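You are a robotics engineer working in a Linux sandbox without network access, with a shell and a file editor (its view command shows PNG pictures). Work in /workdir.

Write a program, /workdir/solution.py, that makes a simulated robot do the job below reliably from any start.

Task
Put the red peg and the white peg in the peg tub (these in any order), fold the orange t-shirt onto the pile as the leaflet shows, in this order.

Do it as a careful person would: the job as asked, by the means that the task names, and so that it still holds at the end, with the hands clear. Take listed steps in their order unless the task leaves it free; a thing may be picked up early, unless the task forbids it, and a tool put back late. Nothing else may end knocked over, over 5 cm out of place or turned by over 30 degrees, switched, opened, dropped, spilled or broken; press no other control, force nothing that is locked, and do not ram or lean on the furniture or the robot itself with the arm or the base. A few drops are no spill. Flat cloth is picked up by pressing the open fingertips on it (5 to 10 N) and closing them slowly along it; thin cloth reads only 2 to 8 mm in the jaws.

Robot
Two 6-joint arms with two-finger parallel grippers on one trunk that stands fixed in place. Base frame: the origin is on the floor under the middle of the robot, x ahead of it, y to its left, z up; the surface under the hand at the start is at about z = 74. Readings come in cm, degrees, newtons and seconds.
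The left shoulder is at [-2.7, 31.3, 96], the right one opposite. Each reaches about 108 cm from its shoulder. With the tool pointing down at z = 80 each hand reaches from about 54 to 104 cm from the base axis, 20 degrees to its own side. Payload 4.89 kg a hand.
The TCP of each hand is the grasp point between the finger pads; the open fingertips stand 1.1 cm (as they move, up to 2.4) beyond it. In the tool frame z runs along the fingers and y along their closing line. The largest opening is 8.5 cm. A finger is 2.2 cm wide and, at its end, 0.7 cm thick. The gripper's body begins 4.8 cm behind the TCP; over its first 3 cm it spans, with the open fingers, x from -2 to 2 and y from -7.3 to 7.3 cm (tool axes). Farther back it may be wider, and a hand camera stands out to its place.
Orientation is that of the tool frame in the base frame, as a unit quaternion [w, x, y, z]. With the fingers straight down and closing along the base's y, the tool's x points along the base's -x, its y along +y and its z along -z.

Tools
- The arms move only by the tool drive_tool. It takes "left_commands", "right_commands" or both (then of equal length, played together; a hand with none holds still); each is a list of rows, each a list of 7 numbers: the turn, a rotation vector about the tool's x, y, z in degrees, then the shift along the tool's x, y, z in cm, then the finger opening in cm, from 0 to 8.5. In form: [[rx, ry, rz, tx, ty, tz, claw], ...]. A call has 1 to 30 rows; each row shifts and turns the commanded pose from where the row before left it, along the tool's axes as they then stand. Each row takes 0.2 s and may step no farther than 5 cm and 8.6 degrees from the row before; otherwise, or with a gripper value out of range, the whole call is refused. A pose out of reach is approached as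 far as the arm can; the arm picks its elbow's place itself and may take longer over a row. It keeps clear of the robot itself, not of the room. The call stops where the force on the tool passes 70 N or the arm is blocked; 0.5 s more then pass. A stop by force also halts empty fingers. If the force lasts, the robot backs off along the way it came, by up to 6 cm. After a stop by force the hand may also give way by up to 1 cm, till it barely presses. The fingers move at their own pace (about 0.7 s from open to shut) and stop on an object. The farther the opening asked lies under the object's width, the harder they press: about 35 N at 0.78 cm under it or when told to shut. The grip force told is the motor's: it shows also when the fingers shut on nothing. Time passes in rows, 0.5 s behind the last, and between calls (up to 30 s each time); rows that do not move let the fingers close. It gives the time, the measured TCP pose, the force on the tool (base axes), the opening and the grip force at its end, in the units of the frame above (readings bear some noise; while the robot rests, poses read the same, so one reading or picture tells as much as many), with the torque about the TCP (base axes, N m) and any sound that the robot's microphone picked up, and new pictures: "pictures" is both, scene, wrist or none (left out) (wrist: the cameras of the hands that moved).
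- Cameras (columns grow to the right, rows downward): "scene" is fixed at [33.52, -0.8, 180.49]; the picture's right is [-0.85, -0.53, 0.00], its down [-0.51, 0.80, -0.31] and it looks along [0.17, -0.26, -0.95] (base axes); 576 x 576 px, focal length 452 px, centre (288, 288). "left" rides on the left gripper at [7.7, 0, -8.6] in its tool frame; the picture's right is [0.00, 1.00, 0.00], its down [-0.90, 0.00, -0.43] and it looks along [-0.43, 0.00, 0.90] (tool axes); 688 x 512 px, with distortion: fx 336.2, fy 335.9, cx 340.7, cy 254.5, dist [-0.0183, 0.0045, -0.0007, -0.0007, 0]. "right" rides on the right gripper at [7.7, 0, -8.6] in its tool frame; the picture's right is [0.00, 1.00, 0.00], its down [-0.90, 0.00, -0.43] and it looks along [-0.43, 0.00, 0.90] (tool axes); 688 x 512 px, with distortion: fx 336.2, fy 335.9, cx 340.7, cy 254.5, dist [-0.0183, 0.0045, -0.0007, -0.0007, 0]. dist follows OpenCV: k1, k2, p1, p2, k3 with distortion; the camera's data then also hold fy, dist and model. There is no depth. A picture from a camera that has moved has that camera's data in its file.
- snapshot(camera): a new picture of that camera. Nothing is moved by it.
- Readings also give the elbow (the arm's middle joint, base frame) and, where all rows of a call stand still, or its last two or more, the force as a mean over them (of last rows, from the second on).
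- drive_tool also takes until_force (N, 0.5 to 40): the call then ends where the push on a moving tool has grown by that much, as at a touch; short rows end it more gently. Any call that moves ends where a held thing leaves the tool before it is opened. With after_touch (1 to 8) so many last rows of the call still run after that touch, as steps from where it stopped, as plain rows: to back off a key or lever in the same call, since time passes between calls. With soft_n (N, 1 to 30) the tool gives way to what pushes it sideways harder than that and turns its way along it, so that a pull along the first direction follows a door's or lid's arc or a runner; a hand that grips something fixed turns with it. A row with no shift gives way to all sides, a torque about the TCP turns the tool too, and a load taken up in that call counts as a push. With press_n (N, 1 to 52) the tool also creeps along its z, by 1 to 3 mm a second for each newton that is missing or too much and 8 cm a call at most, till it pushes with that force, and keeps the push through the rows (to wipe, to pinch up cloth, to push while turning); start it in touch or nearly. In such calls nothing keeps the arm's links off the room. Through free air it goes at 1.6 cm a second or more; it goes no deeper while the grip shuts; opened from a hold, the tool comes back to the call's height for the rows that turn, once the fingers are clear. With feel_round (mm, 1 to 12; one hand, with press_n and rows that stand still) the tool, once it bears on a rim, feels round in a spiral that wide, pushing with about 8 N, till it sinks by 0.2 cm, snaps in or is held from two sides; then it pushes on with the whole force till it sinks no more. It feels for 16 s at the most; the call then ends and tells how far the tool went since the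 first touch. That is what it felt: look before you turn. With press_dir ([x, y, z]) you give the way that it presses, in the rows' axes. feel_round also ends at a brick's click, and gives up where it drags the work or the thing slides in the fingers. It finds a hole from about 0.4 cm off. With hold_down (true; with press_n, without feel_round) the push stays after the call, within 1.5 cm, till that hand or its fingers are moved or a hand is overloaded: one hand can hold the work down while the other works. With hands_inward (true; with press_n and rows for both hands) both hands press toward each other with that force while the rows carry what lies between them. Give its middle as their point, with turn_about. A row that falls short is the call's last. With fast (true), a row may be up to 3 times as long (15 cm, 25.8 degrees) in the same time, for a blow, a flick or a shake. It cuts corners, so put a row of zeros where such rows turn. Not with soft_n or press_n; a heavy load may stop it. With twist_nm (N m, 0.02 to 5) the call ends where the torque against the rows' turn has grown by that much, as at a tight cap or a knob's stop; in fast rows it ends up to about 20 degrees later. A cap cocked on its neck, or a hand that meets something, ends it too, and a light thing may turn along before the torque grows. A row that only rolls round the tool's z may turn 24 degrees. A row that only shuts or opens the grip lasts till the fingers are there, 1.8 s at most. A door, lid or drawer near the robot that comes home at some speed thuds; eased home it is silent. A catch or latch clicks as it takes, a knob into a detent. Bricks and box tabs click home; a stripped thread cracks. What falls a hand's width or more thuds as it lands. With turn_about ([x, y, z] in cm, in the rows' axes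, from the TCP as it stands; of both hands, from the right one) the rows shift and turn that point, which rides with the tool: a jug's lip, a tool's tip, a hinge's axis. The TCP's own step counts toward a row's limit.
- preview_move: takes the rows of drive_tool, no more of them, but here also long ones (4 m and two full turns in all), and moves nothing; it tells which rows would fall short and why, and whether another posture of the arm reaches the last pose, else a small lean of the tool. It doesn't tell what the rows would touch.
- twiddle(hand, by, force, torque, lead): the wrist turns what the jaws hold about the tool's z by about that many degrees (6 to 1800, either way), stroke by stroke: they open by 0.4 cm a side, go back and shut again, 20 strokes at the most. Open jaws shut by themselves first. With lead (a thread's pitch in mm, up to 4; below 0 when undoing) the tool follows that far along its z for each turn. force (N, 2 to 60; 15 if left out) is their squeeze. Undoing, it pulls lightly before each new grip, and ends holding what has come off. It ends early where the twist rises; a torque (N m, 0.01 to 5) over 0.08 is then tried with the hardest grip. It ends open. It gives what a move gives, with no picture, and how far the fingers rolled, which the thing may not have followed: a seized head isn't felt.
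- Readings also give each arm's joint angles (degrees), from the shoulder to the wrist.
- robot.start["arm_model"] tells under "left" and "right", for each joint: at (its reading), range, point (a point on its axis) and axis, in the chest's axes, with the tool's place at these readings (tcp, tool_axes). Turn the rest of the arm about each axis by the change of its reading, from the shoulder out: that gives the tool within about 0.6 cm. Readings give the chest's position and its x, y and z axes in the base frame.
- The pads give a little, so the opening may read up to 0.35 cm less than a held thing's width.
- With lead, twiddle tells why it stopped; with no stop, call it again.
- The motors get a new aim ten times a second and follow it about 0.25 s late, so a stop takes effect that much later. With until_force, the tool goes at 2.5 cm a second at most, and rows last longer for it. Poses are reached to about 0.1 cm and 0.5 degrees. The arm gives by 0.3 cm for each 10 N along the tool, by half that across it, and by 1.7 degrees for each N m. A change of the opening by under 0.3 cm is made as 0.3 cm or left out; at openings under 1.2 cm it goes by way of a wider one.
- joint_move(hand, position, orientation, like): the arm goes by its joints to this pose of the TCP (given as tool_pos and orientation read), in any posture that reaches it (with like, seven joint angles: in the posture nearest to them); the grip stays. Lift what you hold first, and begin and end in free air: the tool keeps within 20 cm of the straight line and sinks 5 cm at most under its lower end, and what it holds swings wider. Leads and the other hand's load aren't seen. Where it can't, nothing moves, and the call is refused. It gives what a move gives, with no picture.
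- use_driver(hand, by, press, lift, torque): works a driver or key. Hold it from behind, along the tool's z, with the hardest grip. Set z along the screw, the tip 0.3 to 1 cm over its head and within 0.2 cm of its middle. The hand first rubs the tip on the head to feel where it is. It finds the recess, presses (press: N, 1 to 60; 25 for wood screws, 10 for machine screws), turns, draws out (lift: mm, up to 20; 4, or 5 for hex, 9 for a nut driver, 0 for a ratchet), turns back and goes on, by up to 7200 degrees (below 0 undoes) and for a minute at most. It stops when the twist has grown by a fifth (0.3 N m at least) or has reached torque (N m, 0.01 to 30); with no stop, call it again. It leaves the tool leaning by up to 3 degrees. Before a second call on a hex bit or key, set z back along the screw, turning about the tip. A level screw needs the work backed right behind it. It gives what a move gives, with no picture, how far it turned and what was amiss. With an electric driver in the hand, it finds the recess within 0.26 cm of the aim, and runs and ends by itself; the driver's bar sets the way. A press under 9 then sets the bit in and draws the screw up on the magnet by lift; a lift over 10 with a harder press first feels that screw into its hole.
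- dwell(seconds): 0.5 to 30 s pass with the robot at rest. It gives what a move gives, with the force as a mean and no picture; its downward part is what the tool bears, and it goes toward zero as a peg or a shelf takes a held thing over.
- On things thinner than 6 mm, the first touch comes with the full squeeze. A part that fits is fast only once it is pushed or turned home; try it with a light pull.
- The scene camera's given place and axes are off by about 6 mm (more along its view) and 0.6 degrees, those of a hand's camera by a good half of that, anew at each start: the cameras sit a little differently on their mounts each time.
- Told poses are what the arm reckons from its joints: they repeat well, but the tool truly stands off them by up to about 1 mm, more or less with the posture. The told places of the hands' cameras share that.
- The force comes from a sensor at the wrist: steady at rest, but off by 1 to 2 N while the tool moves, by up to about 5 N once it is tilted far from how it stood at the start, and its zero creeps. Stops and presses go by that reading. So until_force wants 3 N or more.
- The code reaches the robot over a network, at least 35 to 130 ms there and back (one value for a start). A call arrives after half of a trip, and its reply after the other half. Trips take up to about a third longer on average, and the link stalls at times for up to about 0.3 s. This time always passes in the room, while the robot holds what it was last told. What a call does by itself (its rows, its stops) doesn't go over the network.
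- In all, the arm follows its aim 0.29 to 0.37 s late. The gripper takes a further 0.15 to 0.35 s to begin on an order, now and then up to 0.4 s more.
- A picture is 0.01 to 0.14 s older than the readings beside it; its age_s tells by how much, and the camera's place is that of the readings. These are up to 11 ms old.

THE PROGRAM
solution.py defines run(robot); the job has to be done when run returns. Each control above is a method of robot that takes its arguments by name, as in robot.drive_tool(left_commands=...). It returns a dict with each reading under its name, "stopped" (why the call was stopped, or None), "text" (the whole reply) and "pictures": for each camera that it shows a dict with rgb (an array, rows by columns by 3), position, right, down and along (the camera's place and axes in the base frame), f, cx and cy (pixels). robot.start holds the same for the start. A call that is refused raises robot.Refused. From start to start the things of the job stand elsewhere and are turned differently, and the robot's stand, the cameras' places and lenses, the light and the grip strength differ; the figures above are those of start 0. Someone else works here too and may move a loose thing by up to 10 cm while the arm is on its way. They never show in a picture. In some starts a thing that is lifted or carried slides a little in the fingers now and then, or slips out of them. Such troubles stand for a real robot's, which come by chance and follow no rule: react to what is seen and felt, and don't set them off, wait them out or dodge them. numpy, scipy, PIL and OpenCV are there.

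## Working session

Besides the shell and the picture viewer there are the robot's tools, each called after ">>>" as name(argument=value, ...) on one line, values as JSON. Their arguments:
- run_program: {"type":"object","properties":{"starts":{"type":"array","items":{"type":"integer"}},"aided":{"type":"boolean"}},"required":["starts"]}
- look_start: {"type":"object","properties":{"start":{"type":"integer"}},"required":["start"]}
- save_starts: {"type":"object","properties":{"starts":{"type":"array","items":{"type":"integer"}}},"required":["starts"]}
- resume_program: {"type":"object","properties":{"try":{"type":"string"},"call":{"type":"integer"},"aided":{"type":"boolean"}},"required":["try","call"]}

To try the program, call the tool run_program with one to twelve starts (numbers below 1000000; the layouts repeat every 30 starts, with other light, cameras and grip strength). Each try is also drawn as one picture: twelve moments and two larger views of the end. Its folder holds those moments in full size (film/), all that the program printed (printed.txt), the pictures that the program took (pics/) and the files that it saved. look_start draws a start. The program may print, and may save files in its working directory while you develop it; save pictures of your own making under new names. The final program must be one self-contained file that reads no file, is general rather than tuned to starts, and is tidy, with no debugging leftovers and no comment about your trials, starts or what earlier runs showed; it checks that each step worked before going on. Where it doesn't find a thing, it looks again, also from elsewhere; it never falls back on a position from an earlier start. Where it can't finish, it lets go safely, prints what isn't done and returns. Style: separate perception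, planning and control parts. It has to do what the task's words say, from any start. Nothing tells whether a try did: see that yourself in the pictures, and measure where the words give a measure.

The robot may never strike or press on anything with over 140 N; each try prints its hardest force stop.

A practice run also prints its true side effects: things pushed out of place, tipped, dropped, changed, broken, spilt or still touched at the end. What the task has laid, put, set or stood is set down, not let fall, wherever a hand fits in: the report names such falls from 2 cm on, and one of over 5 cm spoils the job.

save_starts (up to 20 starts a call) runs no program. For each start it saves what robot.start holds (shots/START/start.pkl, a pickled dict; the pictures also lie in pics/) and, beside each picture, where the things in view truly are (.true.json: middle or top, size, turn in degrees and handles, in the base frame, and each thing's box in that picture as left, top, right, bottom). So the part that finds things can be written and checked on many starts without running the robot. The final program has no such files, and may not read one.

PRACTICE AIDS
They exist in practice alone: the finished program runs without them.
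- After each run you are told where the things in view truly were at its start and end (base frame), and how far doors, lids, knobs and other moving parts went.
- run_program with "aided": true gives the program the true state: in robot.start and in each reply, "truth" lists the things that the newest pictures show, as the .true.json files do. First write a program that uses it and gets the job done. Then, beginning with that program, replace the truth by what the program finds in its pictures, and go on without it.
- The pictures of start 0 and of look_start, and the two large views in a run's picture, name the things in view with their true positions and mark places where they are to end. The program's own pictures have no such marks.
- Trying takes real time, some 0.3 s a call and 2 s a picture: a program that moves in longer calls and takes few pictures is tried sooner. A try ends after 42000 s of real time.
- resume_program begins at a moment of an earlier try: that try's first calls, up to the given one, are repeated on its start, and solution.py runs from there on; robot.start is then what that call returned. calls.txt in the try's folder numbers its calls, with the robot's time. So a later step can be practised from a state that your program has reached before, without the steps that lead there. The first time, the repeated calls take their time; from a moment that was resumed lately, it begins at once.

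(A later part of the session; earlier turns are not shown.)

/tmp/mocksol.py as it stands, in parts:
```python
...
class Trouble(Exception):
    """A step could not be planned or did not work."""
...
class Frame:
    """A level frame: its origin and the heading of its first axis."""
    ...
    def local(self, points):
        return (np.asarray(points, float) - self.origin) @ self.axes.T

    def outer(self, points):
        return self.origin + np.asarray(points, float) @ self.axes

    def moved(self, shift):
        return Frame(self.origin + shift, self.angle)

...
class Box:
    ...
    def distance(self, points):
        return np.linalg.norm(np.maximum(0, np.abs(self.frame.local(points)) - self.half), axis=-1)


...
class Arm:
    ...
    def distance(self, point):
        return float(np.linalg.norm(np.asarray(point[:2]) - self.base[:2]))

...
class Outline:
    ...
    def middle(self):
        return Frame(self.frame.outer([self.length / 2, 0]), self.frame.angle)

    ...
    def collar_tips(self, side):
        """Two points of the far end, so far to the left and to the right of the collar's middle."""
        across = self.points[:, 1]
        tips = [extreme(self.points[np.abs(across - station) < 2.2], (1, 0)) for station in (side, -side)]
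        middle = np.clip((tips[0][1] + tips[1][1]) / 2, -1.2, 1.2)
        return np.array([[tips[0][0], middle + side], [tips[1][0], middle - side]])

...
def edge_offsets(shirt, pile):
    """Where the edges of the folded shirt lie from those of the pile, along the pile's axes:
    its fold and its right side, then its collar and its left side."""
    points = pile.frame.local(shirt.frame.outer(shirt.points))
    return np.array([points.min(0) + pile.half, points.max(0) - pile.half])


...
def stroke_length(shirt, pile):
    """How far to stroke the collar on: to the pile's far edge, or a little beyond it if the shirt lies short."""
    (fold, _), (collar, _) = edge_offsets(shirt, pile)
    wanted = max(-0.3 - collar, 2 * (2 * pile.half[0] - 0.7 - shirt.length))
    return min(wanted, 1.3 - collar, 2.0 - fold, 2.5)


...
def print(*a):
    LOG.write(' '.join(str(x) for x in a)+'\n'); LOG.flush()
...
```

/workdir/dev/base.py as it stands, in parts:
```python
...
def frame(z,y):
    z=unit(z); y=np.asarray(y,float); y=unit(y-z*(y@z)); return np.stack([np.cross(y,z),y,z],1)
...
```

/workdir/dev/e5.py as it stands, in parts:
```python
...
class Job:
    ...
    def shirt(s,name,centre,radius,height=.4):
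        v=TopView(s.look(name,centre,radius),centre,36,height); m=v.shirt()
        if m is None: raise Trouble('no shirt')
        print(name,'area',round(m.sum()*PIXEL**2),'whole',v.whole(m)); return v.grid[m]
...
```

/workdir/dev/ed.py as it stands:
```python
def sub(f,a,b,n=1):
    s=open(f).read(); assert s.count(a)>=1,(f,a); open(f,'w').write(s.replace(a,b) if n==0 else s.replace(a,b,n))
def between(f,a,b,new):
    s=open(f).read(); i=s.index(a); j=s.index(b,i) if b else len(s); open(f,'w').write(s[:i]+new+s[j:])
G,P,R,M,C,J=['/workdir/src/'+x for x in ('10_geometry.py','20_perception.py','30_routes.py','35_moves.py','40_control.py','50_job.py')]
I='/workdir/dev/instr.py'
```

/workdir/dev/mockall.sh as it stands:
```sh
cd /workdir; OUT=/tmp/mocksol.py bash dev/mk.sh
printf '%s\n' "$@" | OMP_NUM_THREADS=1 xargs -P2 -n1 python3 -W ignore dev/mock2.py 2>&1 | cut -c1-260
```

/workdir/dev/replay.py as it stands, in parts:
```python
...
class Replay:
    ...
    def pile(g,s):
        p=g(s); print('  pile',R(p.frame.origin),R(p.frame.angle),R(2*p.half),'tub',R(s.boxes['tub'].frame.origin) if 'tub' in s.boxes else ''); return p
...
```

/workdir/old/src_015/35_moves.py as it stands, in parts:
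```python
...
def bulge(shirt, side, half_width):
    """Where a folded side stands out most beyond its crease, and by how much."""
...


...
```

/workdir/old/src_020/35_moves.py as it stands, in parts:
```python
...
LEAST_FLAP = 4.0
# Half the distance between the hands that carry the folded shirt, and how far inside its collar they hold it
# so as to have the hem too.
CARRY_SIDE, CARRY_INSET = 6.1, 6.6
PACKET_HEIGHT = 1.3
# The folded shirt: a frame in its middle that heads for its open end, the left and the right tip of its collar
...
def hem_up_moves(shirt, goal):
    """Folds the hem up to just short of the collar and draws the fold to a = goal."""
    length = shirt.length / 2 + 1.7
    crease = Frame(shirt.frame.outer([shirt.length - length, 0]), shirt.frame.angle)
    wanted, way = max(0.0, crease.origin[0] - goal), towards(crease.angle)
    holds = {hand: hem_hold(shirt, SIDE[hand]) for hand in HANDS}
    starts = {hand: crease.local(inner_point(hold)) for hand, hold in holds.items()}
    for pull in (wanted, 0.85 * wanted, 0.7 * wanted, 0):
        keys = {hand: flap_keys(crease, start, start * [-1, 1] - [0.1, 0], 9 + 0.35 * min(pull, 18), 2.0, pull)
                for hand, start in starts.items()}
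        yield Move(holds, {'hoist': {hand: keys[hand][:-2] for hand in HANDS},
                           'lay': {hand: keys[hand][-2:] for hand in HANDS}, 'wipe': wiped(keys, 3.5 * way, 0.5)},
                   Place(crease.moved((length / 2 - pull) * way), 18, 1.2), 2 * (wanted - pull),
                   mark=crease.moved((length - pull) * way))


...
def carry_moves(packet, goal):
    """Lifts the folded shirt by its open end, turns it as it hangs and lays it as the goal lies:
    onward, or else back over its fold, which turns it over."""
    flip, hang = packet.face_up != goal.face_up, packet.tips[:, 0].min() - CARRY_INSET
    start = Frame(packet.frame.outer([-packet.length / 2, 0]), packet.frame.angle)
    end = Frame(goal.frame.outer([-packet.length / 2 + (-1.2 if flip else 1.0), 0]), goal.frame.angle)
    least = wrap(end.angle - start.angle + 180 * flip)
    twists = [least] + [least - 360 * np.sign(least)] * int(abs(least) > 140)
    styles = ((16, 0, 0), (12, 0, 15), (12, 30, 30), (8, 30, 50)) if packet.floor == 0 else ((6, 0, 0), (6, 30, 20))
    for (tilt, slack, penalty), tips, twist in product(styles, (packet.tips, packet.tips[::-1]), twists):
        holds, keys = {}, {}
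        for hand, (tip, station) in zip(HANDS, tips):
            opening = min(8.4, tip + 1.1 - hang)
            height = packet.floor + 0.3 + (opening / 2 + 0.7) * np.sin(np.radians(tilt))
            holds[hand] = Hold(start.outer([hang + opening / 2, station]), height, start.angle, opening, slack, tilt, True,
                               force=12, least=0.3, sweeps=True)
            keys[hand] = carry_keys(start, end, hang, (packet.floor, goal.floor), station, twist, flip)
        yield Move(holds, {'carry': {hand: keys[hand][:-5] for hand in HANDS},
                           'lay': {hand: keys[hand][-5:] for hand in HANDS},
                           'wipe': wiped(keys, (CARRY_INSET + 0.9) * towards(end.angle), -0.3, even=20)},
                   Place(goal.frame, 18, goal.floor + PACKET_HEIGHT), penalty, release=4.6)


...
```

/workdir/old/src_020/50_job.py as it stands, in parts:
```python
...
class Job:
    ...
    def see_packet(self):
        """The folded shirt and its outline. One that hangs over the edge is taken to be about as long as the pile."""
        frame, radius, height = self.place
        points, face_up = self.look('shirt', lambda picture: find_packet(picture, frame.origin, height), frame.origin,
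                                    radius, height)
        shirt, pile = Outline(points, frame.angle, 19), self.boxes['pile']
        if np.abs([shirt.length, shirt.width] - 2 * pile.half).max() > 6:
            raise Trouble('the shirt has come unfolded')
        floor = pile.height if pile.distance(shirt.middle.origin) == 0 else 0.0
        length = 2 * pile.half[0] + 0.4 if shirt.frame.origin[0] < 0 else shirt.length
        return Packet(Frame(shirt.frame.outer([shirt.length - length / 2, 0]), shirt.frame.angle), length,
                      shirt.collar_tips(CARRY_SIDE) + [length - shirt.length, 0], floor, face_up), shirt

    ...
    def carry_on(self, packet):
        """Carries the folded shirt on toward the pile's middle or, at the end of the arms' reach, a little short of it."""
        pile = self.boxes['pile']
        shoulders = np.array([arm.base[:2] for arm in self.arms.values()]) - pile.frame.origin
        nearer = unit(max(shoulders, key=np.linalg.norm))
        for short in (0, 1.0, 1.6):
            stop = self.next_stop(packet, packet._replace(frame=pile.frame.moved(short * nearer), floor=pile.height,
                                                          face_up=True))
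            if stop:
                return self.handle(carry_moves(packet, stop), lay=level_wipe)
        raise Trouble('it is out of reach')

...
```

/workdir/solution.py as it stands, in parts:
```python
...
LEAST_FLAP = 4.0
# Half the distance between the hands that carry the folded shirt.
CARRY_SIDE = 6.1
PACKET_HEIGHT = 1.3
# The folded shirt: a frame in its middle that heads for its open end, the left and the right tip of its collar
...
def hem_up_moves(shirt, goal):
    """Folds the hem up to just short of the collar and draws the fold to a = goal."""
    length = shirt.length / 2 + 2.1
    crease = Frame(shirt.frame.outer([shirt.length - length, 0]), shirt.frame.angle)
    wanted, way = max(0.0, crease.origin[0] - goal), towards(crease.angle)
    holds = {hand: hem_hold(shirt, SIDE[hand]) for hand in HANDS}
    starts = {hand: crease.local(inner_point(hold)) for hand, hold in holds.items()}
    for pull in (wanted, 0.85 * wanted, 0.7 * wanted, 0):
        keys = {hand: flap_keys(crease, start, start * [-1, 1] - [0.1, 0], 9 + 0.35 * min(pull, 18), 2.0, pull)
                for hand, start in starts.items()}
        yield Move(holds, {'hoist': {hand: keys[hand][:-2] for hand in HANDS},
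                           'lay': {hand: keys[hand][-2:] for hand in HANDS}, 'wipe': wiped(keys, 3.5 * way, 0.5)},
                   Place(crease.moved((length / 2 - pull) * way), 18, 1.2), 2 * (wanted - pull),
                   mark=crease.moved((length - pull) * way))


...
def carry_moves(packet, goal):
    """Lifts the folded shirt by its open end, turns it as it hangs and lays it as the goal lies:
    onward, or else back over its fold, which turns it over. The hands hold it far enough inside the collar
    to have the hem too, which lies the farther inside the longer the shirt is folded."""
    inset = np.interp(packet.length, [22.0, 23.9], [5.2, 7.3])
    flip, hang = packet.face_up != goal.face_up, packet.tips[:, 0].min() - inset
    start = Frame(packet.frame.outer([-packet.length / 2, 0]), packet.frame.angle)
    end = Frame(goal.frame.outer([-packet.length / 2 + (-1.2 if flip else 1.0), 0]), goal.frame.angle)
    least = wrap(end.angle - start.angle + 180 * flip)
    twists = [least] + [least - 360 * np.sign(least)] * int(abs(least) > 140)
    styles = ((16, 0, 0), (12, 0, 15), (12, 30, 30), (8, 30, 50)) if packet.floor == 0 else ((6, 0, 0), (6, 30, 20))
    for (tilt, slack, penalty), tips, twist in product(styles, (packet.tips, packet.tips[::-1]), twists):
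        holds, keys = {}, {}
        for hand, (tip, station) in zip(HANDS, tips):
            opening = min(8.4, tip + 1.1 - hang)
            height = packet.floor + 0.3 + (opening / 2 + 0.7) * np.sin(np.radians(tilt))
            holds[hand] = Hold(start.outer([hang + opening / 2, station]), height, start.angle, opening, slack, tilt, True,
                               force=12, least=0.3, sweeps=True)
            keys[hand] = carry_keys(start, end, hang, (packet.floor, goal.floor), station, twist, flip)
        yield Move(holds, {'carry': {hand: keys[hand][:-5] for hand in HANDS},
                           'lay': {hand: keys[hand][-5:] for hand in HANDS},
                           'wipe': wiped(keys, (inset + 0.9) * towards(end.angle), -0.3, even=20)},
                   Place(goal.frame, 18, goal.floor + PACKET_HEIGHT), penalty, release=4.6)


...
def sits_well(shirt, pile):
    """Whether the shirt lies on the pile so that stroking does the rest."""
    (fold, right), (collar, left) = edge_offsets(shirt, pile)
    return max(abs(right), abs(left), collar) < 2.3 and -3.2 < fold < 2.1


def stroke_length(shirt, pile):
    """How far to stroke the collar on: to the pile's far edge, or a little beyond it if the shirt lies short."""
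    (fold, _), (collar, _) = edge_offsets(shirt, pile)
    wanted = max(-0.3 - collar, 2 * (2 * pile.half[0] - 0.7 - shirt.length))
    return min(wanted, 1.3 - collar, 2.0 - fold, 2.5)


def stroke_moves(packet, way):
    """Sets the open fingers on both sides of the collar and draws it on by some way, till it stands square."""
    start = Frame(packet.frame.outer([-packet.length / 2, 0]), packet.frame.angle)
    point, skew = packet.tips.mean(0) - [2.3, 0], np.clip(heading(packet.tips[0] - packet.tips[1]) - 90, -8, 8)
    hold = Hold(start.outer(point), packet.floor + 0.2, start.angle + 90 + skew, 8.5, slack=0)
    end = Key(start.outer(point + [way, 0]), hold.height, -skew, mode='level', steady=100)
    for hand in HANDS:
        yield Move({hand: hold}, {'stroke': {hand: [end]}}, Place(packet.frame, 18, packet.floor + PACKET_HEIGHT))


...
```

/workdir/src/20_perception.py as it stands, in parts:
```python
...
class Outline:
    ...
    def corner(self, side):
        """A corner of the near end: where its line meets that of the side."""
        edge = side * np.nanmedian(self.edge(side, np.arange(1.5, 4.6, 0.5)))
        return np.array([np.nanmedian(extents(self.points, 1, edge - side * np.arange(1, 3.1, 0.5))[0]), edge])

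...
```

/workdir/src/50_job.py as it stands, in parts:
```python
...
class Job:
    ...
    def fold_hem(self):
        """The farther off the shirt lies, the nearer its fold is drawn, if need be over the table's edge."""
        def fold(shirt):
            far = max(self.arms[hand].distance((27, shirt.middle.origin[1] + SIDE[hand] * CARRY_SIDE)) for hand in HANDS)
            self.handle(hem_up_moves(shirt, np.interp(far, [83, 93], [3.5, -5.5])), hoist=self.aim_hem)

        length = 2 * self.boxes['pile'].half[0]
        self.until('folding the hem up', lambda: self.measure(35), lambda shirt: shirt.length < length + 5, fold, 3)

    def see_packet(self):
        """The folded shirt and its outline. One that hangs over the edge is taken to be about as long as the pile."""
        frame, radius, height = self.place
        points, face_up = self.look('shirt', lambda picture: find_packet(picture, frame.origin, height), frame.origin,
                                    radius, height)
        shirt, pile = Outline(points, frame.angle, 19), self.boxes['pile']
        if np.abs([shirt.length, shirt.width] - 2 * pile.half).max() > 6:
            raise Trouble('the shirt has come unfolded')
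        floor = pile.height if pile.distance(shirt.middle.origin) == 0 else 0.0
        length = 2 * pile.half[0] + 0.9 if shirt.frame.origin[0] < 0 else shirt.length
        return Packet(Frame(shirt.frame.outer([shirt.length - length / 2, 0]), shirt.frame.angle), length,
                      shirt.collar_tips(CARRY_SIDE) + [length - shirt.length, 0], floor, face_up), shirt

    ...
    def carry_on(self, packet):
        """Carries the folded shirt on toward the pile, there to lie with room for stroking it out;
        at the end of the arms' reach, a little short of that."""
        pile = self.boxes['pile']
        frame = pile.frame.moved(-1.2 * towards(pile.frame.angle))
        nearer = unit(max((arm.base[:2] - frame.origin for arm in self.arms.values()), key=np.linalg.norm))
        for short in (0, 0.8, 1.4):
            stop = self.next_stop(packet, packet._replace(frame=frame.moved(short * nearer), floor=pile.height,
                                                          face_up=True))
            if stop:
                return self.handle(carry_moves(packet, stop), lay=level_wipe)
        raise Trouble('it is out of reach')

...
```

```bash
cd /workdir; cat > /tmp/p.py <<'EOF'
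from lib import *
import re
out=[]
for f in sorted(glob.glob('/workdir/runs/01[89]_*/log.txt')):
    L=[l for l in open(f) if l.startswith('PILE')]
    if not L: continue
    v=[float(x) for x in re.findall(r'-?\d+\.\d+',L[-1])]
    if len(v)<9: continue
    out.append([*Frame(np.array(v[5:7]),v[8]).local(v[:2]),v[2]-v[8],v[3],v[4]])
out=np.array(out); print(len(out),'mean',out.mean(0).round(2),'sd',out.std(0).round(2)); print(out.round(1)[:14])
EOF
dev/py /tmp/p.py
cat > /tmp/e23.py <<'EOF'
from ed import *
sub(M,'length = shirt.length / 2 + 2.1','length = shirt.length / 2 + 1.7')
sub(M,'''# Half the distance between the hands that carry the folded shirt.
CARRY_SIDE = 6.1
''','''# Half the distance between the hands that carry the folded shirt, and how far inside its collar they hold it
# so as to have the hem too.
CARRY_SIDE, CARRY_INSET = 6.1, 6.6
''')
between(M,'    onward, or else back over its fold, which turns it over. The hands','    start = Frame(packet.frame.outer([-packet.length / 2, 0]), packet.frame.angle)\n    end','''    onward, or else back over its fold, which turns it over."""
    flip, hang = packet.face_up != goal.face_up, packet.tips[:, 0].min() - CARRY_INSET
''')
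sub(M,'(inset + 0.9)','(CARRY_INSET + 0.9)')
sub(J,"length = 2 * pile.half[0] + 0.9 if","length = 2 * pile.half[0] + 0.4 if")
sub(J,"pile.frame.moved(-1.2 * towards","pile.frame.moved(-0.6 * towards")
sub(J,"for short in (0, 0.8, 1.4):","for short in (0, 1.0, 1.6):")
sub(M,"return max(abs(right), abs(left), collar) < 2.3 and -3.2 < fold < 2.1","return max(abs(right), abs(left)) < 2.3 and -2.5 < fold < 2.2 and -3.2 < collar < 2.3")
between(M,'def stroke_length(','def stroke_moves','''def stroke_length(shirt, pile):
    """How far to stroke the collar on: till both tips are at the pile's far edge, or beyond it if the shirt lies short."""
    (fold, _), (collar, _) = edge_offsets(shirt, pile)
    behind = np.ptp(shirt.collar_tips(CARRY_SIDE)[:, 0]) - collar
    wanted = max(behind - 0.3, 2 * (2 * pile.half[0] - 0.7 - shirt.length))
    return min(wanted, 1.3 - collar, 2 * (2.2 - fold), 2.5)


''')
sub(P,'''        """A corner of the near end: where its line meets that of the side."""
        edge = side * np.nanmedian(self.edge(side, np.arange(1.5, 4.6, 0.5)))''','''        """A corner of the near end: where its line meets that of the side, but for a bulge."""
        edge = side * min(np.nanmedian(self.edge(side, np.arange(1.5, 4.6, 0.5))), self.width / 2 + 0.4)''')
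sub(J,'''        if np.abs([shirt.length, shirt.width] - 2 * pile.half).max() > 6:
            raise Trouble('the shirt has come unfolded')
        floor = pile.height if pile.distance(shirt.middle.origin) == 0 else 0.0
''','''        floor = pile.height if pile.distance(shirt.middle.origin) == 0 else 0.0
        if np.abs([shirt.length, shirt.width] - 2 * pile.half).max() > 6 or (floor and not face_up):
            raise Trouble('the shirt has come unfolded')
''')
sub(J,"lambda shirt: shirt.length < length + 5, fold, 3)","lambda shirt: shirt.length < length + 5, fold, 4)")
EOF
dev/py /tmp/e23.py; diff <(cat old/src_020/[1-5]*.py) <(cat src/[1-5]*.py)
```

```text
24 mean [-1.300e-01  2.000e-02 -7.000e-02  2.278e+01  1.887e+01] sd [0.29 0.27 0.59 0.2  0.2 ]
[[ 0.6 -0.4  0.2 22.3 18.4]
 [-0.4 -0.6 -0.9 22.5 18.7]
 [ 0.   0.1  0.4 22.6 18.7]
 [-0.  -0.1 -1.1 22.7 18.9]
 [-0.2 -0.3  0.6 23.2 19.3]
 [-0.1  0.1  0.4 22.6 18.6]
 [-0.3  0.1 -1.  23.  19.1]
 [ 0.3 -0.   0.5 22.6 18.6]
 [-0.5  0.4  0.6 22.7 18.8]
 [-0.2  0.4  0.7 23.1 19.2]
 [-0.2 -0.2 -0.8 23.  19. ]
 [ 0.1  0.4 -0.6 22.8 18.9]
 [-0.6  0.1 -0.5 22.9 19.1]
 [ 0.1  0.   0.1 22.8 18.9]]
511,512c511,512
<         """A corner of the near end: where its line meets that of the side."""
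<         edge = side * np.nanmedian(self.edge(side, np.arange(1.5, 4.6, 0.5)))
---
>         """A corner of the near end: where its line meets that of the side, but for a bulge."""
>         edge = side * min(np.nanmedian(self.edge(side, np.arange(1.5, 4.6, 0.5))), self.width / 2 + 0.4)
738a739,757
>     def brushes(self, tracks):
>         """For each stretch of the two arms' tracks, whether they all but meet on it."""
>         between = {hand: np.linspace(track[:-1], track[1:], 5)[1:-1].reshape(-1, 6) for hand, track in tracks.items()}
>         (_, left, radii), (_, right, _) = (self.arms[hand].posture(between[hand]) for hand in HANDS)
>         gaps = np.linalg.norm(left[:, :, None] - right[:, None], axis=-1) - radii[:, None] - radii
>         return gaps.min((1, 2)).reshape(3, -1).min(0) < self.gap - 2
> 
>     def apart(self, left, right, bound):
>         """The cheapest ways, with the leans kept steadier where the arms would else meet between two stages."""
>         for _ in range(5):
>             cost, spots = self.together(left, right, bound)
>             near = [] if spots is None else self.brushes({hand: np.vstack([stages[0].spots, spots[hand]])
>                                                           for hand, stages in zip(HANDS, (left, right))})
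>             if not any(near):
>                 return cost, spots
>             left, right = ([stage._replace(steady=stage.steady * (6 if tight else 1))
>                             for stage, tight in zip(stages, [False, *near])] for stages in (left, right))
>         return cost + 30, spots
> 
787c806
<                 cost, spots = self.together(left[2], right[2], best[0] - left[1] - right[1])
---
>                 cost, spots = self.apart(left[2], right[2], best[0] - left[1] - right[1])
922c941
<     """The hold, moved inward till its outer finger keeps off the things."""
---
>     """The hold, moved inward till its outer finger and that finger's links keep off the things."""
924,925c943,945
<     for back in np.arange(0, 4, 0.25):
<         if all(thing.distance(hold.point + (hold.opening / 2 + 0.7 - back) * way) > 2 for thing in things):
---
>     bulk = hold.point + np.outer(hold.opening / 2 + np.array([0.7, 2.5]), way)
>     for back in np.arange(0, 5.1, 0.25):
>         if all(thing.distance(bulk - back * way).min() > 1.8 for thing in things):
929a950,956
> def shunning(moves, points):
>     """The moves, liked less for each of the points that lies at one of their holds."""
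>     for move in moves:
>         near = sum(np.linalg.norm(hold.point - point) < 1.5 for hold, point in product(move.holds.values(), points))
>         yield replace(move, penalty=move.penalty + 40 * near)
> 
> 
1140,1143c1167,1195
< def edge_misfit(packet, pile):
<     """How far an edge of the packet lies off that of the pile at most."""
<     points = pile.frame.local(packet.frame.outer(packet.points))
<     return float(np.abs([points.min(0) + pile.half, points.max(0) - pile.half]).max())
---
> def edge_offsets(shirt, pile):
>     """Where the edges of the folded shirt lie from those of the pile, along the pile's axes:
>     its fold and its right side, then its collar and its left side."""
>     points = pile.frame.local(shirt.frame.outer(shirt.points))
>     return np.array([points.min(0) + pile.half, points.max(0) - pile.half])
> 
> 
> def sits_well(shirt, pile):
>     """Whether the shirt lies on the pile so that stroking does the rest."""
>     (fold, right), (collar, left) = edge_offsets(shirt, pile)
>     return max(abs(right), abs(left)) < 2.3 and -2.5 < fold < 2.2 and -3.2 < collar < 2.3
> 
> 
> def stroke_length(shirt, pile):
>     """How far to stroke the collar on: till both tips are at the pile's far edge, or beyond it if the shirt lies short."""
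>     (fold, _), (collar, _) = edge_offsets(shirt, pile)
>     behind = np.ptp(shirt.collar_tips(CARRY_SIDE)[:, 0]) - collar
>     wanted = max(behind - 0.3, 2 * (2 * pile.half[0] - 0.7 - shirt.length))
>     return min(wanted, 1.3 - collar, 2 * (2.2 - fold), 2.5)
> 
> 
> def stroke_moves(packet, way):
>     """Sets the open fingers on both sides of the collar and draws it on by some way, till it stands square."""
>     start = Frame(packet.frame.outer([-packet.length / 2, 0]), packet.frame.angle)
>     point, skew = packet.tips.mean(0) - [2.3, 0], np.clip(heading(packet.tips[0] - packet.tips[1]) - 90, -8, 8)
>     hold = Hold(start.outer(point), packet.floor + 0.2, start.angle + 90 + skew, 8.5, slack=0)
>     end = Key(start.outer(point + [way, 0]), hold.height, -skew, mode='level', steady=100)
>     for hand in HANDS:
>         yield Move({hand: hold}, {'stroke': {hand: [end]}}, Place(packet.frame, 18, packet.floor + PACKET_HEIGHT))
1146,1152c1198,1203
< def faults(packet, pile):
<     """In what the packet on the pile isn't neat."""
<     points = pile.frame.local(packet.frame.outer(packet.points))
<     low, high = points.min(0), points.max(0)
<     checks = {'its size is not that of the pile': np.abs(high - low - 2 * pile.half).max() > 2.5,
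<               'its edges are off those of the pile': edge_misfit(packet, pile) > 2.5,
<               'it is not square': len(points) * PIXEL ** 2 < 0.8 * np.prod(high - low)}
---
> def faults(shirt, pile):
>     """In what the shirt on the pile isn't neat."""
>     size = np.ptp(shirt.points, axis=0)
>     checks = {'its size is not that of the pile': np.abs(size - 2 * pile.half).max() > 2.5,
>               'its edges are off those of the pile': np.abs(edge_offsets(shirt, pile)).max() > 2.5,
>               'it is not square': len(shirt.points) * PIXEL ** 2 < 0.8 * np.prod(size)}
1288a1340,1344
>     def stroke(self, tracks):
>         """Lets the fingertips sink till they bear lightly, and draws them slowly along."""
>         self.follow({hand: [spot] * 7 + list(tracks[hand]) for hand, spot in self.spots(tracks).items()},
>                     step=0.35, rest=2, press_n=4)
> 
1321c1377
<         self.boxes, self.tried = {}, []
---
>         self.boxes, self.tried, self.missed = {}, [], []
1536c1592,1594
<         if any(hold.sweeps or self.hands.width(hand) < NO_CLOTH for hand, hold in holds.items()):
---
>         missed = [hold.point for hand, hold in holds.items() if hold.sweeps or self.hands.width(hand) < NO_CLOTH]
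>         if missed:
>             self.missed += missed
1559c1617
<         plan, opening = self.approach(moves), 2.5
---
>         plan, opening = self.approach(shunning(moves, self.missed)), 2.5
1562c1620
<             opening = 3.6
---
>             opening, self.missed = 3.6, []
1655c1713
<         self.until('folding the hem up', lambda: self.measure(35), lambda shirt: shirt.length < length + 5, fold, 3)
---
>         self.until('folding the hem up', lambda: self.measure(35), lambda shirt: shirt.length < length + 5, fold, 4)
1663,1664d1720
<         if np.abs([shirt.length, shirt.width] - 2 * pile.half).max() > 6:
<             raise Trouble('the shirt has come unfolded')
1665a1722,1723
>         if np.abs([shirt.length, shirt.width] - 2 * pile.half).max() > 6 or (floor and not face_up):
>             raise Trouble('the shirt has come unfolded')
1691c1749,1750
<         """Carries the folded shirt on toward the pile's middle or, at the end of the arms' reach, a little short of it."""
---
>         """Carries the folded shirt on toward the pile, there to lie with room for stroking it out;
>         at the end of the arms' reach, a little short of that."""
1693,1694c1752,1753
<         shoulders = np.array([arm.base[:2] for arm in self.arms.values()]) - pile.frame.origin
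<         nearer = unit(max(shoulders, key=np.linalg.norm))
---
>         frame = pile.frame.moved(-0.6 * towards(pile.frame.angle))
>         nearer = unit(max((arm.base[:2] - frame.origin for arm in self.arms.values()), key=np.linalg.norm))
1696c1755
<             stop = self.next_stop(packet, packet._replace(frame=pile.frame.moved(short * nearer), floor=pile.height,
---
>             stop = self.next_stop(packet, packet._replace(frame=frame.moved(short * nearer), floor=pile.height,
1701a1761,1769
>     def smooth(self, packet, way):
>         plan = self.approach(stroke_moves(packet, way))
>         try:
>             self.hands.follow(plan.legs['down'], step=3.1)
>             self.hands.stroke(plan.legs['stroke'])
>             self.place = plan.move.result
>         finally:
>             self.hands.rise(plan.move.holds, 7)
> 
1706,1707c1774,1777
<         _, shirt = self.repeat('squaring the shirt', self.see_packet, lambda seen: edge_misfit(seen[1], pile) < 2.3,
<                                lambda seen: self.carry_on(seen[0]), 2, seen)
---
>         seen = self.repeat('squaring the shirt', self.see_packet, lambda seen: sits_well(seen[1], pile),
>                            lambda seen: self.carry_on(seen[0]), 2, seen)
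>         _, shirt = self.repeat('smoothing the shirt', self.see_packet, lambda seen: stroke_length(seen[1], pile) < 0.6,
>                                lambda seen: self.smooth(seen[0], stroke_length(seen[1], pile)), 3, seen)
```

```bash
cd /workdir; sed -i 's/return max(abs(right), abs(left)) < 2.3 and/return max(abs(right), abs(left)) < 2.2 and/' src/35_moves.py; cat src/[1-5]*.py > solution.py; python3 -m py_compile solution.py && awk 'length>125' solution.py | wc -l; grep -n "inset" solution.py; time bash dev/mockall.sh 12 6; for i in 12 6; do grep -E "MEAS s[67]|Not done|Traceback|END" /tmp/mock/$i/log.txt | cut -c1-240; done; cp -r src old/src_023; cp solution.py old/solution_023.py; tail -n 5 solution.py
```

```text
0
6 t 251 cpu 168 peg:3.9 peg:1.9 s1:1.2 s2:0.7 s2:3.5 s3:3.6 s3:3.5 s4:5.1 s5:83.9(101.5s) s5:24.4 s5:10.9 s5:19.4 s5:27.3 s5:16.3 s5:26.6 s5:24.8 s5:11.2 s5:17.7 s5:16.0 s5:16.0 s5:17.7 s5:17.7 
     NECK [4.4, 25.1] -0.4 turn -0.3 
     NECK [4.3, 25.3] -1.0 turn -0.2 
     STRIP nan 
     STRIP nan
12 t 261 cpu 261 peg:1.7 peg:0.7 s1:3.8 s2:24.1 s2:13.4 s3:4.7 s3:13.7 s4:4.8 s5:90.2(111.8s) s5:38.8 s5:26.5 s5:74.3/30(41.6s) s5:23.9 s5:26.0 s5:70.5(31.2s) s5:14.4 s5:56.4(24.4s) s5:26.0 s5:23.2 s5:23.2 s7:0.6 
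     NECK [4.4, 25.6] -0.4 turn -0.4 
     NECK [4.4, 25.8] -1.0 turn -0.2 
     STRIP nan 
     STRIP nan
MEAS s7 up True floor 4.2 at [13.4, -9.8] 5.2 off goal [0.7, -0.0] 0.1 len 22.9 tips [[22.6, 6.1], [22.7, -6.1]] size [22.9, 19.6] edges [[0.2, -0.2], [-0.1, 0.2]] stroke -0.1 [] 
END
END
        print(f'Not done: {"; ".join(to_do)} ({trouble}).')
    try:
        job.go({})
    except Trouble as trouble:
        print(f'The hands could not be drawn back ({trouble}).')
real	4m21.329s
user	6m59.539s
sys	0m3.863s
```

>>> run_program(starts=[362,364,367,369,372,374,377,379,382,384,387,389], aided=false)

```text
start 362: the program ran to its end; ended at 316 s after 157 calls; force stops 0; side effects: none; picture: runs/023_start362/film.png
truly, at the start (base frame, cm): red peg middle [70.5, 2.4, 79.0], turned -118.0 degrees; peg tub top [91.7, -17.8, 74.4], turned -156.0 degrees; white peg middle [73.5, -4.1, 79.0], turned -138.0 degrees; orange t-shirt middle [87.7, 21.4, 77.2], its own corners (two of the hem, then the upper outer ends) [[93.6, 16.1, 74.1], [87.9, 20.7, 74.1], [91.3, 31.9, 74.1], [86.1, 12.1, 74.1]], the middle of its top edge [83.5, 29.0, 74.5], 21% lying open; folded blue t-shirt middle [71.5, -1.0, 77.1], turned -129.0 degrees; folded blue t-shirt middle [73.0, -1.2, 75.0], turned -132.0 degrees
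truly, at the end (base frame, cm): red peg middle [91.2, -16.8, 75.2], turned -158.0 degrees; peg tub top [92.0, -18.5, 74.4], turned -159.0 degrees; white peg middle [92.6, -20.0, 75.2], turned -160.0 degrees; orange t-shirt middle [86.2, 6.5, 75.3], its own corners (two of the hem, then the upper outer ends) [[70.5, 19.8, 76.3], [81.7, 28.6, 74.9], [91.7, 3.2, 74.5], [94.4, -2.1, 74.9]], the middle of its top edge [95.1, -7.5, 74.2], 45% lying open
Not done: fold the shirt onto the pile (folding a side in did not work).

start 364: the program ran to its end; ended at 441 s after 206 calls; force stops 0; side effects: none; picture: runs/023_start364/film.png
truly, at the start (base frame, cm): red peg middle [43.8, -30.0, 79.0], turned -75.0 degrees; peg tub top [70.0, -30.9, 74.4], turned -98.0 degrees; white peg middle [50.4, -32.7, 79.0], turned -95.0 degrees; orange t-shirt middle [44.2, 0.8, 77.2], its own corners (two of the hem, then the upper outer ends) [[52.1, 1.3, 74.1], [44.9, 0.4, 74.1], [39.2, 10.6, 74.1], [49.8, -6.9, 74.1]], the middle of its top edge [35.8, 3.0, 74.5], 20% lying open; folded blue t-shirt middle [46.9, -31.9, 77.1], turned -86.0 degrees; folded blue t-shirt middle [48.1, -31.2, 75.0], turned -89.0 degrees; peg tub middle [70.0, -30.9, 76.5], turned -98.0 degrees
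truly, at the end (base frame, cm): red peg middle [68.6, -30.5, 75.2], turned -91.0 degrees; peg tub top [70.0, -30.9, 74.4], turned -98.0 degrees; white peg middle [71.8, -31.0, 75.2], turned -98.0 degrees; orange t-shirt middle [45.4, -32.4, 79.5], its own corners (two of the hem, then the upper outer ends) [[57.3, -28.3, 80.5], [57.3, -35.3, 80.1], [44.5, -29.2, 79.4], [42.6, -32.0, 79.9]], the middle of its top edge [54.5, -32.4, 79.2], 26% lying open

start 367: the program ran to its end; ended at 415 s after 193 calls; force stops 0; side effects: none; picture: runs/023_start367/film.png
truly, at the start (base frame, cm): red peg middle [59.0, -7.6, 79.0], turned -123.0 degrees; peg tub top [74.8, -31.6, 74.4], turned -144.0 degrees; white peg middle [61.4, -14.4, 79.0], turned -143.0 degrees; orange t-shirt middle [85.0, 11.5, 77.2], its own corners (two of the hem, then the upper outer ends) [[92.6, 9.0, 74.1], [85.5, 10.9, 74.1], [84.0, 22.5, 74.1], [87.3, 2.3, 74.1]], the middle of its top edge [78.0, 16.7, 74.5], 20% lying open; folded blue t-shirt middle [59.7, -11.1, 77.1], turned -134.0 degrees; folded blue t-shirt middle [60.7, -11.6, 75.0], turned -137.0 degrees; peg tub middle [74.8, -31.6, 76.5], turned -144.0 degrees
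truly, at the end (base frame, cm): red peg middle [74.1, -30.0, 75.2], turned -144.0 degrees; peg tub top [74.8, -31.6, 74.4], turned -144.0 degrees; white peg middle [75.7, -33.1, 75.2], turned -146.0 degrees; orange t-shirt middle [59.2, -11.0, 79.4], its own corners (two of the hem, then the upper outer ends) [[69.5, -16.1, 79.2], [65.2, -21.3, 79.5], [62.4, -8.1, 79.0], [58.1, -11.8, 80.6]], the middle of its top edge [64.4, -19.9, 79.3], 28% lying open
stowing the pegs: the peg is not between the fingers

start 369: the program ran to its end; ended at 452 s after 211 calls; force stops 0; side effects: none; picture: runs/023_start369/film.png
truly, at the start (base frame, cm): red peg middle [59.5, -1.1, 79.0], turned -124.0 degrees; peg tub top [75.2, -22.0, 74.4], turned -150.0 degrees; white peg middle [61.8, -7.9, 79.0], turned -144.0 degrees; orange t-shirt middle [89.7, 19.2, 77.2], its own corners (two of the hem, then the upper outer ends) [[97.0, 15.9, 74.1], [90.2, 18.6, 74.1], [89.9, 30.2, 74.1], [91.1, 9.8, 74.1]], the middle of its top edge [83.3, 25.1, 74.5], 20% lying open; folded blue t-shirt middle [60.1, -4.6, 77.1], turned -135.0 degrees; folded blue t-shirt middle [61.1, -5.1, 75.0], turned -138.0 degrees; peg tub middle [75.2, -22.0, 76.5], turned -150.0 degrees
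truly, at the end (base frame, cm): red peg middle [74.8, -21.1, 75.2], turned -148.0 degrees; peg tub top [75.2, -22.0, 74.4], turned -150.0 degrees; white peg middle [76.4, -24.0, 75.2], turned -151.0 degrees; orange t-shirt middle [60.0, -3.9, 79.5], its own corners (two of the hem, then the upper outer ends) [[69.2, -7.0, 79.0], [64.2, -13.9, 79.5], [63.4, -1.7, 79.0], [59.4, -4.3, 79.3]], the middle of its top edge [66.3, -12.7, 79.0], 27% lying open
stowing the pegs: the peg is not between the fingers
stowing the pegs: the peg is not between the fingers

start 372: the program ran to its end; ended at 409 s after 189 calls; force stops 0; side effects: none; picture: runs/023_start372/film.png
truly, at the start (base frame, cm): red peg middle [62.0, -11.5, 79.0], turned -74.0 degrees; peg tub top [91.4, -10.7, 74.4], turned -110.0 degrees; white peg middle [68.7, -14.1, 79.0], turned -94.0 degrees; orange t-shirt middle [64.0, 28.0, 77.2], its own corners (two of the hem, then the upper outer ends) [[71.8, 29.0, 74.1], [64.7, 27.7, 74.1], [58.4, 37.6, 74.1], [69.9, 20.7, 74.1]], the middle of its top edge [55.4, 29.8, 74.5], 21% lying open; folded blue t-shirt middle [65.1, -13.3, 77.1], turned -85.0 degrees; folded blue t-shirt middle [66.3, -12.5, 75.0], turned -88.0 degrees; peg tub middle [91.4, -10.7, 76.5], turned -110.0 degrees
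truly, at the end (base frame, cm): red peg middle [90.4, -9.5, 75.2], turned -117.0 degrees; peg tub top [91.4, -10.7, 74.4], turned -110.0 degrees; white peg middle [93.3, -10.9, 75.2], turned -109.0 degrees; orange t-shirt middle [63.4, -12.6, 79.6], its own corners (two of the hem, then the upper outer ends) [[72.3, -8.9, 79.5], [73.0, -14.5, 78.8], [64.9, -8.8, 79.8], [62.8, -9.3, 80.2]], the middle of its top edge [73.2, -11.0, 78.3], 25% lying open
stowing the pegs: the peg is not between the fingers

start 374: the program ran to its end; ended at 420 s after 185 calls; force stops 0; side effects: none; picture: runs/023_start374/film.png
truly, at the start (base frame, cm): red peg middle [52.8, -10.4, 79.0], turned -73.0 degrees; peg tub top [81.4, -9.5, 74.4], turned -118.0 degrees; white peg middle [59.5, -12.8, 79.0], turned -93.0 degrees; orange t-shirt middle [57.0, 19.2, 77.2], its own corners (two of the hem, then the upper outer ends) [[64.5, 16.7, 74.1], [57.5, 18.7, 74.1], [56.0, 30.2, 74.1], [59.2, 10.1, 74.1]], the middle of its top edge [50.0, 24.5, 74.5], 20% lying open; folded blue t-shirt middle [55.9, -12.1, 77.1], turned -84.0 degrees; folded blue t-shirt middle [57.1, -11.2, 75.0], turned -86.0 degrees; peg tub middle [81.4, -9.5, 76.5], turned -118.0 degrees; leaflet middle [105.7, 22.0, 87.3], turned -84.0 degrees
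truly, at the end (base frame, cm): red peg middle [79.9, -8.7, 75.2], turned -119.0 degrees; peg tub top [81.4, -9.5, 74.4], turned -118.0 degrees; white peg middle [83.0, -10.2, 75.2], turned -121.0 degrees; orange t-shirt middle [54.9, -11.6, 79.6], its own corners (two of the hem, then the upper outer ends) [[63.2, -8.2, 79.3], [63.1, -15.7, 79.4], [55.8, -8.8, 79.0], [54.1, -12.5, 80.9]], the middle of its top edge [64.0, -11.5, 78.3], 25% lying open

start 377: the program ran to its end; ended at 451 s after 193 calls; force stops 0; side effects: none; picture: runs/023_start377/film.png
truly, at the start (base frame, cm): red peg middle [37.5, 0.1, 79.0], turned -76.0 degrees; peg tub top [65.6, 4.5, 74.4], turned -93.0 degrees; white peg middle [44.1, -2.7, 79.0], turned -96.0 degrees; orange t-shirt middle [41.5, 38.5, 77.2], its own corners (two of the hem, then the upper outer ends) [[49.0, 35.6, 74.1], [42.0, 37.9, 74.1], [41.1, 49.5, 74.1], [43.4, 29.2, 74.1]], the middle of its top edge [34.8, 44.0, 74.5], 20% lying open; folded blue t-shirt middle [40.5, -1.8, 77.1], turned -87.0 degrees; peg tub middle [65.6, 4.5, 76.5], turned -93.0 degrees; folded blue t-shirt middle [41.7, -1.2, 75.0], turned -90.0 degrees
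truly, at the end (base frame, cm): red peg middle [64.6, 1.5, 75.2], turned -81.0 degrees; peg tub top [66.3, 1.0, 74.4], turned -81.0 degrees; white peg middle [68.2, 1.9, 75.2], turned -80.0 degrees; orange t-shirt middle [39.8, -2.1, 79.5], its own corners (two of the hem, then the upper outer ends) [[49.9, 2.4, 78.9], [50.1, -5.5, 78.6], [39.8, 2.1, 79.1], [38.4, 0.8, 79.6]], the middle of its top edge [50.7, -1.3, 78.6], 27% lying open

start 379: the program ran to its end; ended at 418 s after 192 calls; force stops 0; side effects: none; picture: runs/023_start379/film.png
truly, at the start (base frame, cm): red peg middle [38.2, -14.3, 79.0], turned -79.0 degrees; peg tub top [64.4, -14.5, 74.4], turned -86.0 degrees; white peg middle [44.7, -17.4, 79.0], turned -99.0 degrees; orange t-shirt middle [41.3, 14.8, 77.2], its own corners (two of the hem, then the upper outer ends) [[49.3, 14.5, 74.1], [42.0, 14.4, 74.1], [37.3, 25.0, 74.1], [46.1, 6.6, 74.1]], the middle of its top edge [33.2, 17.8, 74.5], 21% lying open; folded blue t-shirt middle [41.2, -16.3, 77.1], turned -90.0 degrees; peg tub middle [64.4, -14.5, 76.5], turned -86.0 degrees; folded blue t-shirt middle [42.2, -16.0, 75.0], turned -92.0 degrees
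truly, at the end (base frame, cm): red peg middle [62.5, -14.4, 75.2], turned -88.0 degrees; peg tub top [64.4, -14.5, 74.4], turned -86.0 degrees; white peg middle [65.9, -14.1, 75.2], turned -84.0 degrees; orange t-shirt middle [40.1, -16.4, 79.5], its own corners (two of the hem, then the upper outer ends) [[48.6, -14.9, 79.2], [48.7, -20.6, 79.1], [40.6, -15.4, 79.4], [39.2, -18.6, 80.9]], the middle of its top edge [50.2, -17.7, 78.3], 28% lying open
stowing the pegs: the fingers did not get the peg

start 382: the program ran to its end; ended at 429 s after 188 calls; force stops 0; side effects: none; picture: runs/023_start382/film.png
truly, at the start (base frame, cm): red peg middle [43.5, -39.0, 79.0], turned -77.0 degrees; peg tub top [70.9, -44.2, 74.4], turned -103.0 degrees; white peg middle [50.1, -41.9, 79.0], turned -97.0 degrees; orange t-shirt middle [45.6, -2.9, 77.2], its own corners (two of the hem, then the upper outer ends) [[53.5, -2.6, 74.1], [46.3, -3.3, 74.1], [40.8, 7.0, 74.1], [50.9, -10.7, 74.1]], the middle of its top edge [37.2, -0.5, 74.5], 21% lying open; folded blue t-shirt middle [46.6, -40.9, 77.1], turned -87.0 degrees; folded blue t-shirt middle [47.6, -40.4, 75.0], turned -90.0 degrees; peg tub middle [70.9, -44.2, 76.5], turned -103.0 degrees
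truly, at the end (base frame, cm): red peg middle [69.4, -43.6, 75.2], turned -106.0 degrees; peg tub top [70.9, -44.2, 74.4], turned -103.0 degrees; white peg middle [72.2, -44.4, 75.2], turned -102.0 degrees; orange t-shirt middle [44.7, -40.4, 79.5], its own corners (two of the hem, then the upper outer ends) [[53.2, -34.8, 78.8], [52.7, -43.0, 79.6], [47.7, -35.6, 79.2], [47.4, -44.4, 79.7]], the middle of its top edge [56.3, -40.4, 78.3], 27% lying open
turning the shirt over: the fingers got more than the shirt

start 384: the program ran to its end; ended at 438 s after 202 calls; force stops 0; side effects: none; picture: runs/023_start384/film.png
truly, at the start (base frame, cm): red peg middle [38.1, -26.2, 79.0], turned -76.0 degrees; peg tub top [65.1, -25.5, 74.4], turned -110.0 degrees; white peg middle [44.7, -29.0, 79.0], turned -96.0 degrees; orange t-shirt middle [41.6, 5.8, 77.2], its own corners (two of the hem, then the upper outer ends) [[49.3, 7.8, 74.1], [42.3, 5.6, 74.1], [34.8, 14.6, 74.1], [48.5, -0.7, 74.1]], the middle of its top edge [32.9, 6.5, 74.5], 20% lying open; folded blue t-shirt middle [41.1, -28.1, 77.1], turned -87.0 degrees; folded blue t-shirt middle [42.2, -27.5, 75.0], turned -90.0 degrees; peg tub middle [65.1, -25.5, 76.5], turned -110.0 degrees; leaflet middle [94.2, 4.7, 87.3], turned -92.0 degrees
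truly, at the end (base frame, cm): red peg middle [63.8, -24.8, 75.2], turned -111.0 degrees; peg tub top [65.1, -25.5, 74.4], turned -110.0 degrees; white peg middle [67.1, -26.0, 75.2], turned -110.0 degrees; orange t-shirt middle [41.3, -28.7, 79.5], its own corners (two of the hem, then the upper outer ends) [[50.5, -24.0, 78.5], [50.1, -31.2, 78.3], [42.3, -25.3, 79.9], [41.0, -29.7, 80.4]], the middle of its top edge [49.8, -27.8, 78.3], 26% lying open

start 387: the program ran to its end; ended at 365 s after 168 calls; force stops 0; side effects: none; picture: runs/023_start387/film.png
truly, at the start (base frame, cm): red peg middle [63.4, -20.5, 79.0], turned -83.0 degrees; peg tub top [89.6, -21.3, 74.4], turned -83.0 degrees; white peg middle [69.6, -24.0, 79.0], turned -103.0 degrees; orange t-shirt middle [68.5, 11.1, 77.2], its own corners (two of the hem, then the upper outer ends) [[76.4, 10.3, 74.1], [69.1, 10.7, 74.1], [65.1, 21.6, 74.1], [72.7, 2.7, 74.1]], the middle of its top edge [60.5, 14.7, 74.5], 21% lying open; folded blue t-shirt middle [66.2, -22.7, 77.1], turned -93.0 degrees; folded blue t-shirt middle [67.2, -22.7, 75.0], turned -96.0 degrees
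truly, at the end (base frame, cm): red peg middle [88.1, -21.3, 75.2], turned -86.0 degrees; peg tub top [89.6, -21.3, 74.4], turned -83.0 degrees; white peg middle [91.4, -21.1, 75.2], turned -86.0 degrees; orange t-shirt middle [65.0, -22.7, 79.5], its own corners (two of the hem, then the upper outer ends) [[74.7, -20.4, 78.8], [74.3, -27.8, 79.8], [66.8, -17.8, 79.0], [64.6, -22.4, 80.3]], the middle of its top edge [75.6, -23.5, 78.3], 26% lying open

start 389: the program ran to its end; ended at 426 s after 176 calls; force stops 0; side effects: none; picture: runs/023_start389/film.png
truly, at the start (base frame, cm): red peg middle [54.6, -6.6, 79.0], turned -120.0 degrees; peg tub top [74.9, -28.0, 74.4], turned -128.0 degrees; white peg middle [57.4, -13.2, 79.0], turned -140.0 degrees; orange t-shirt middle [86.0, 20.7, 77.2], its own corners (two of the hem, then the upper outer ends) [[90.7, 14.2, 74.1], [86.1, 19.9, 74.1], [91.7, 30.1, 74.1], [82.5, 11.9, 74.1]], the middle of its top edge [83.4, 29.0, 74.5], 21% lying open; folded blue t-shirt middle [55.5, -10.1, 77.1], turned -131.0 degrees; folded blue t-shirt middle [56.8, -10.5, 75.0], turned -134.0 degrees; peg tub middle [74.9, -28.0, 76.5], turned -128.0 degrees
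truly, at the end (base frame, cm): red peg middle [73.9, -26.9, 75.2], turned -128.0 degrees; peg tub top [74.9, -28.0, 74.4], turned -128.0 degrees; white peg middle [76.5, -29.1, 75.2], turned -129.0 degrees; orange t-shirt middle [54.2, -9.7, 79.4], its own corners (two of the hem, then the upper outer ends) [[62.5, -13.2, 79.0], [59.1, -18.3, 79.5], [59.5, -9.2, 79.0], [53.1, -11.9, 80.2]], the middle of its top edge [61.6, -17.7, 78.6], 27% lying open
folding a side in: a move was stopped: stopped in row 4 (right hand): the held thing left the tool; the commanded pose is now the measured one
```

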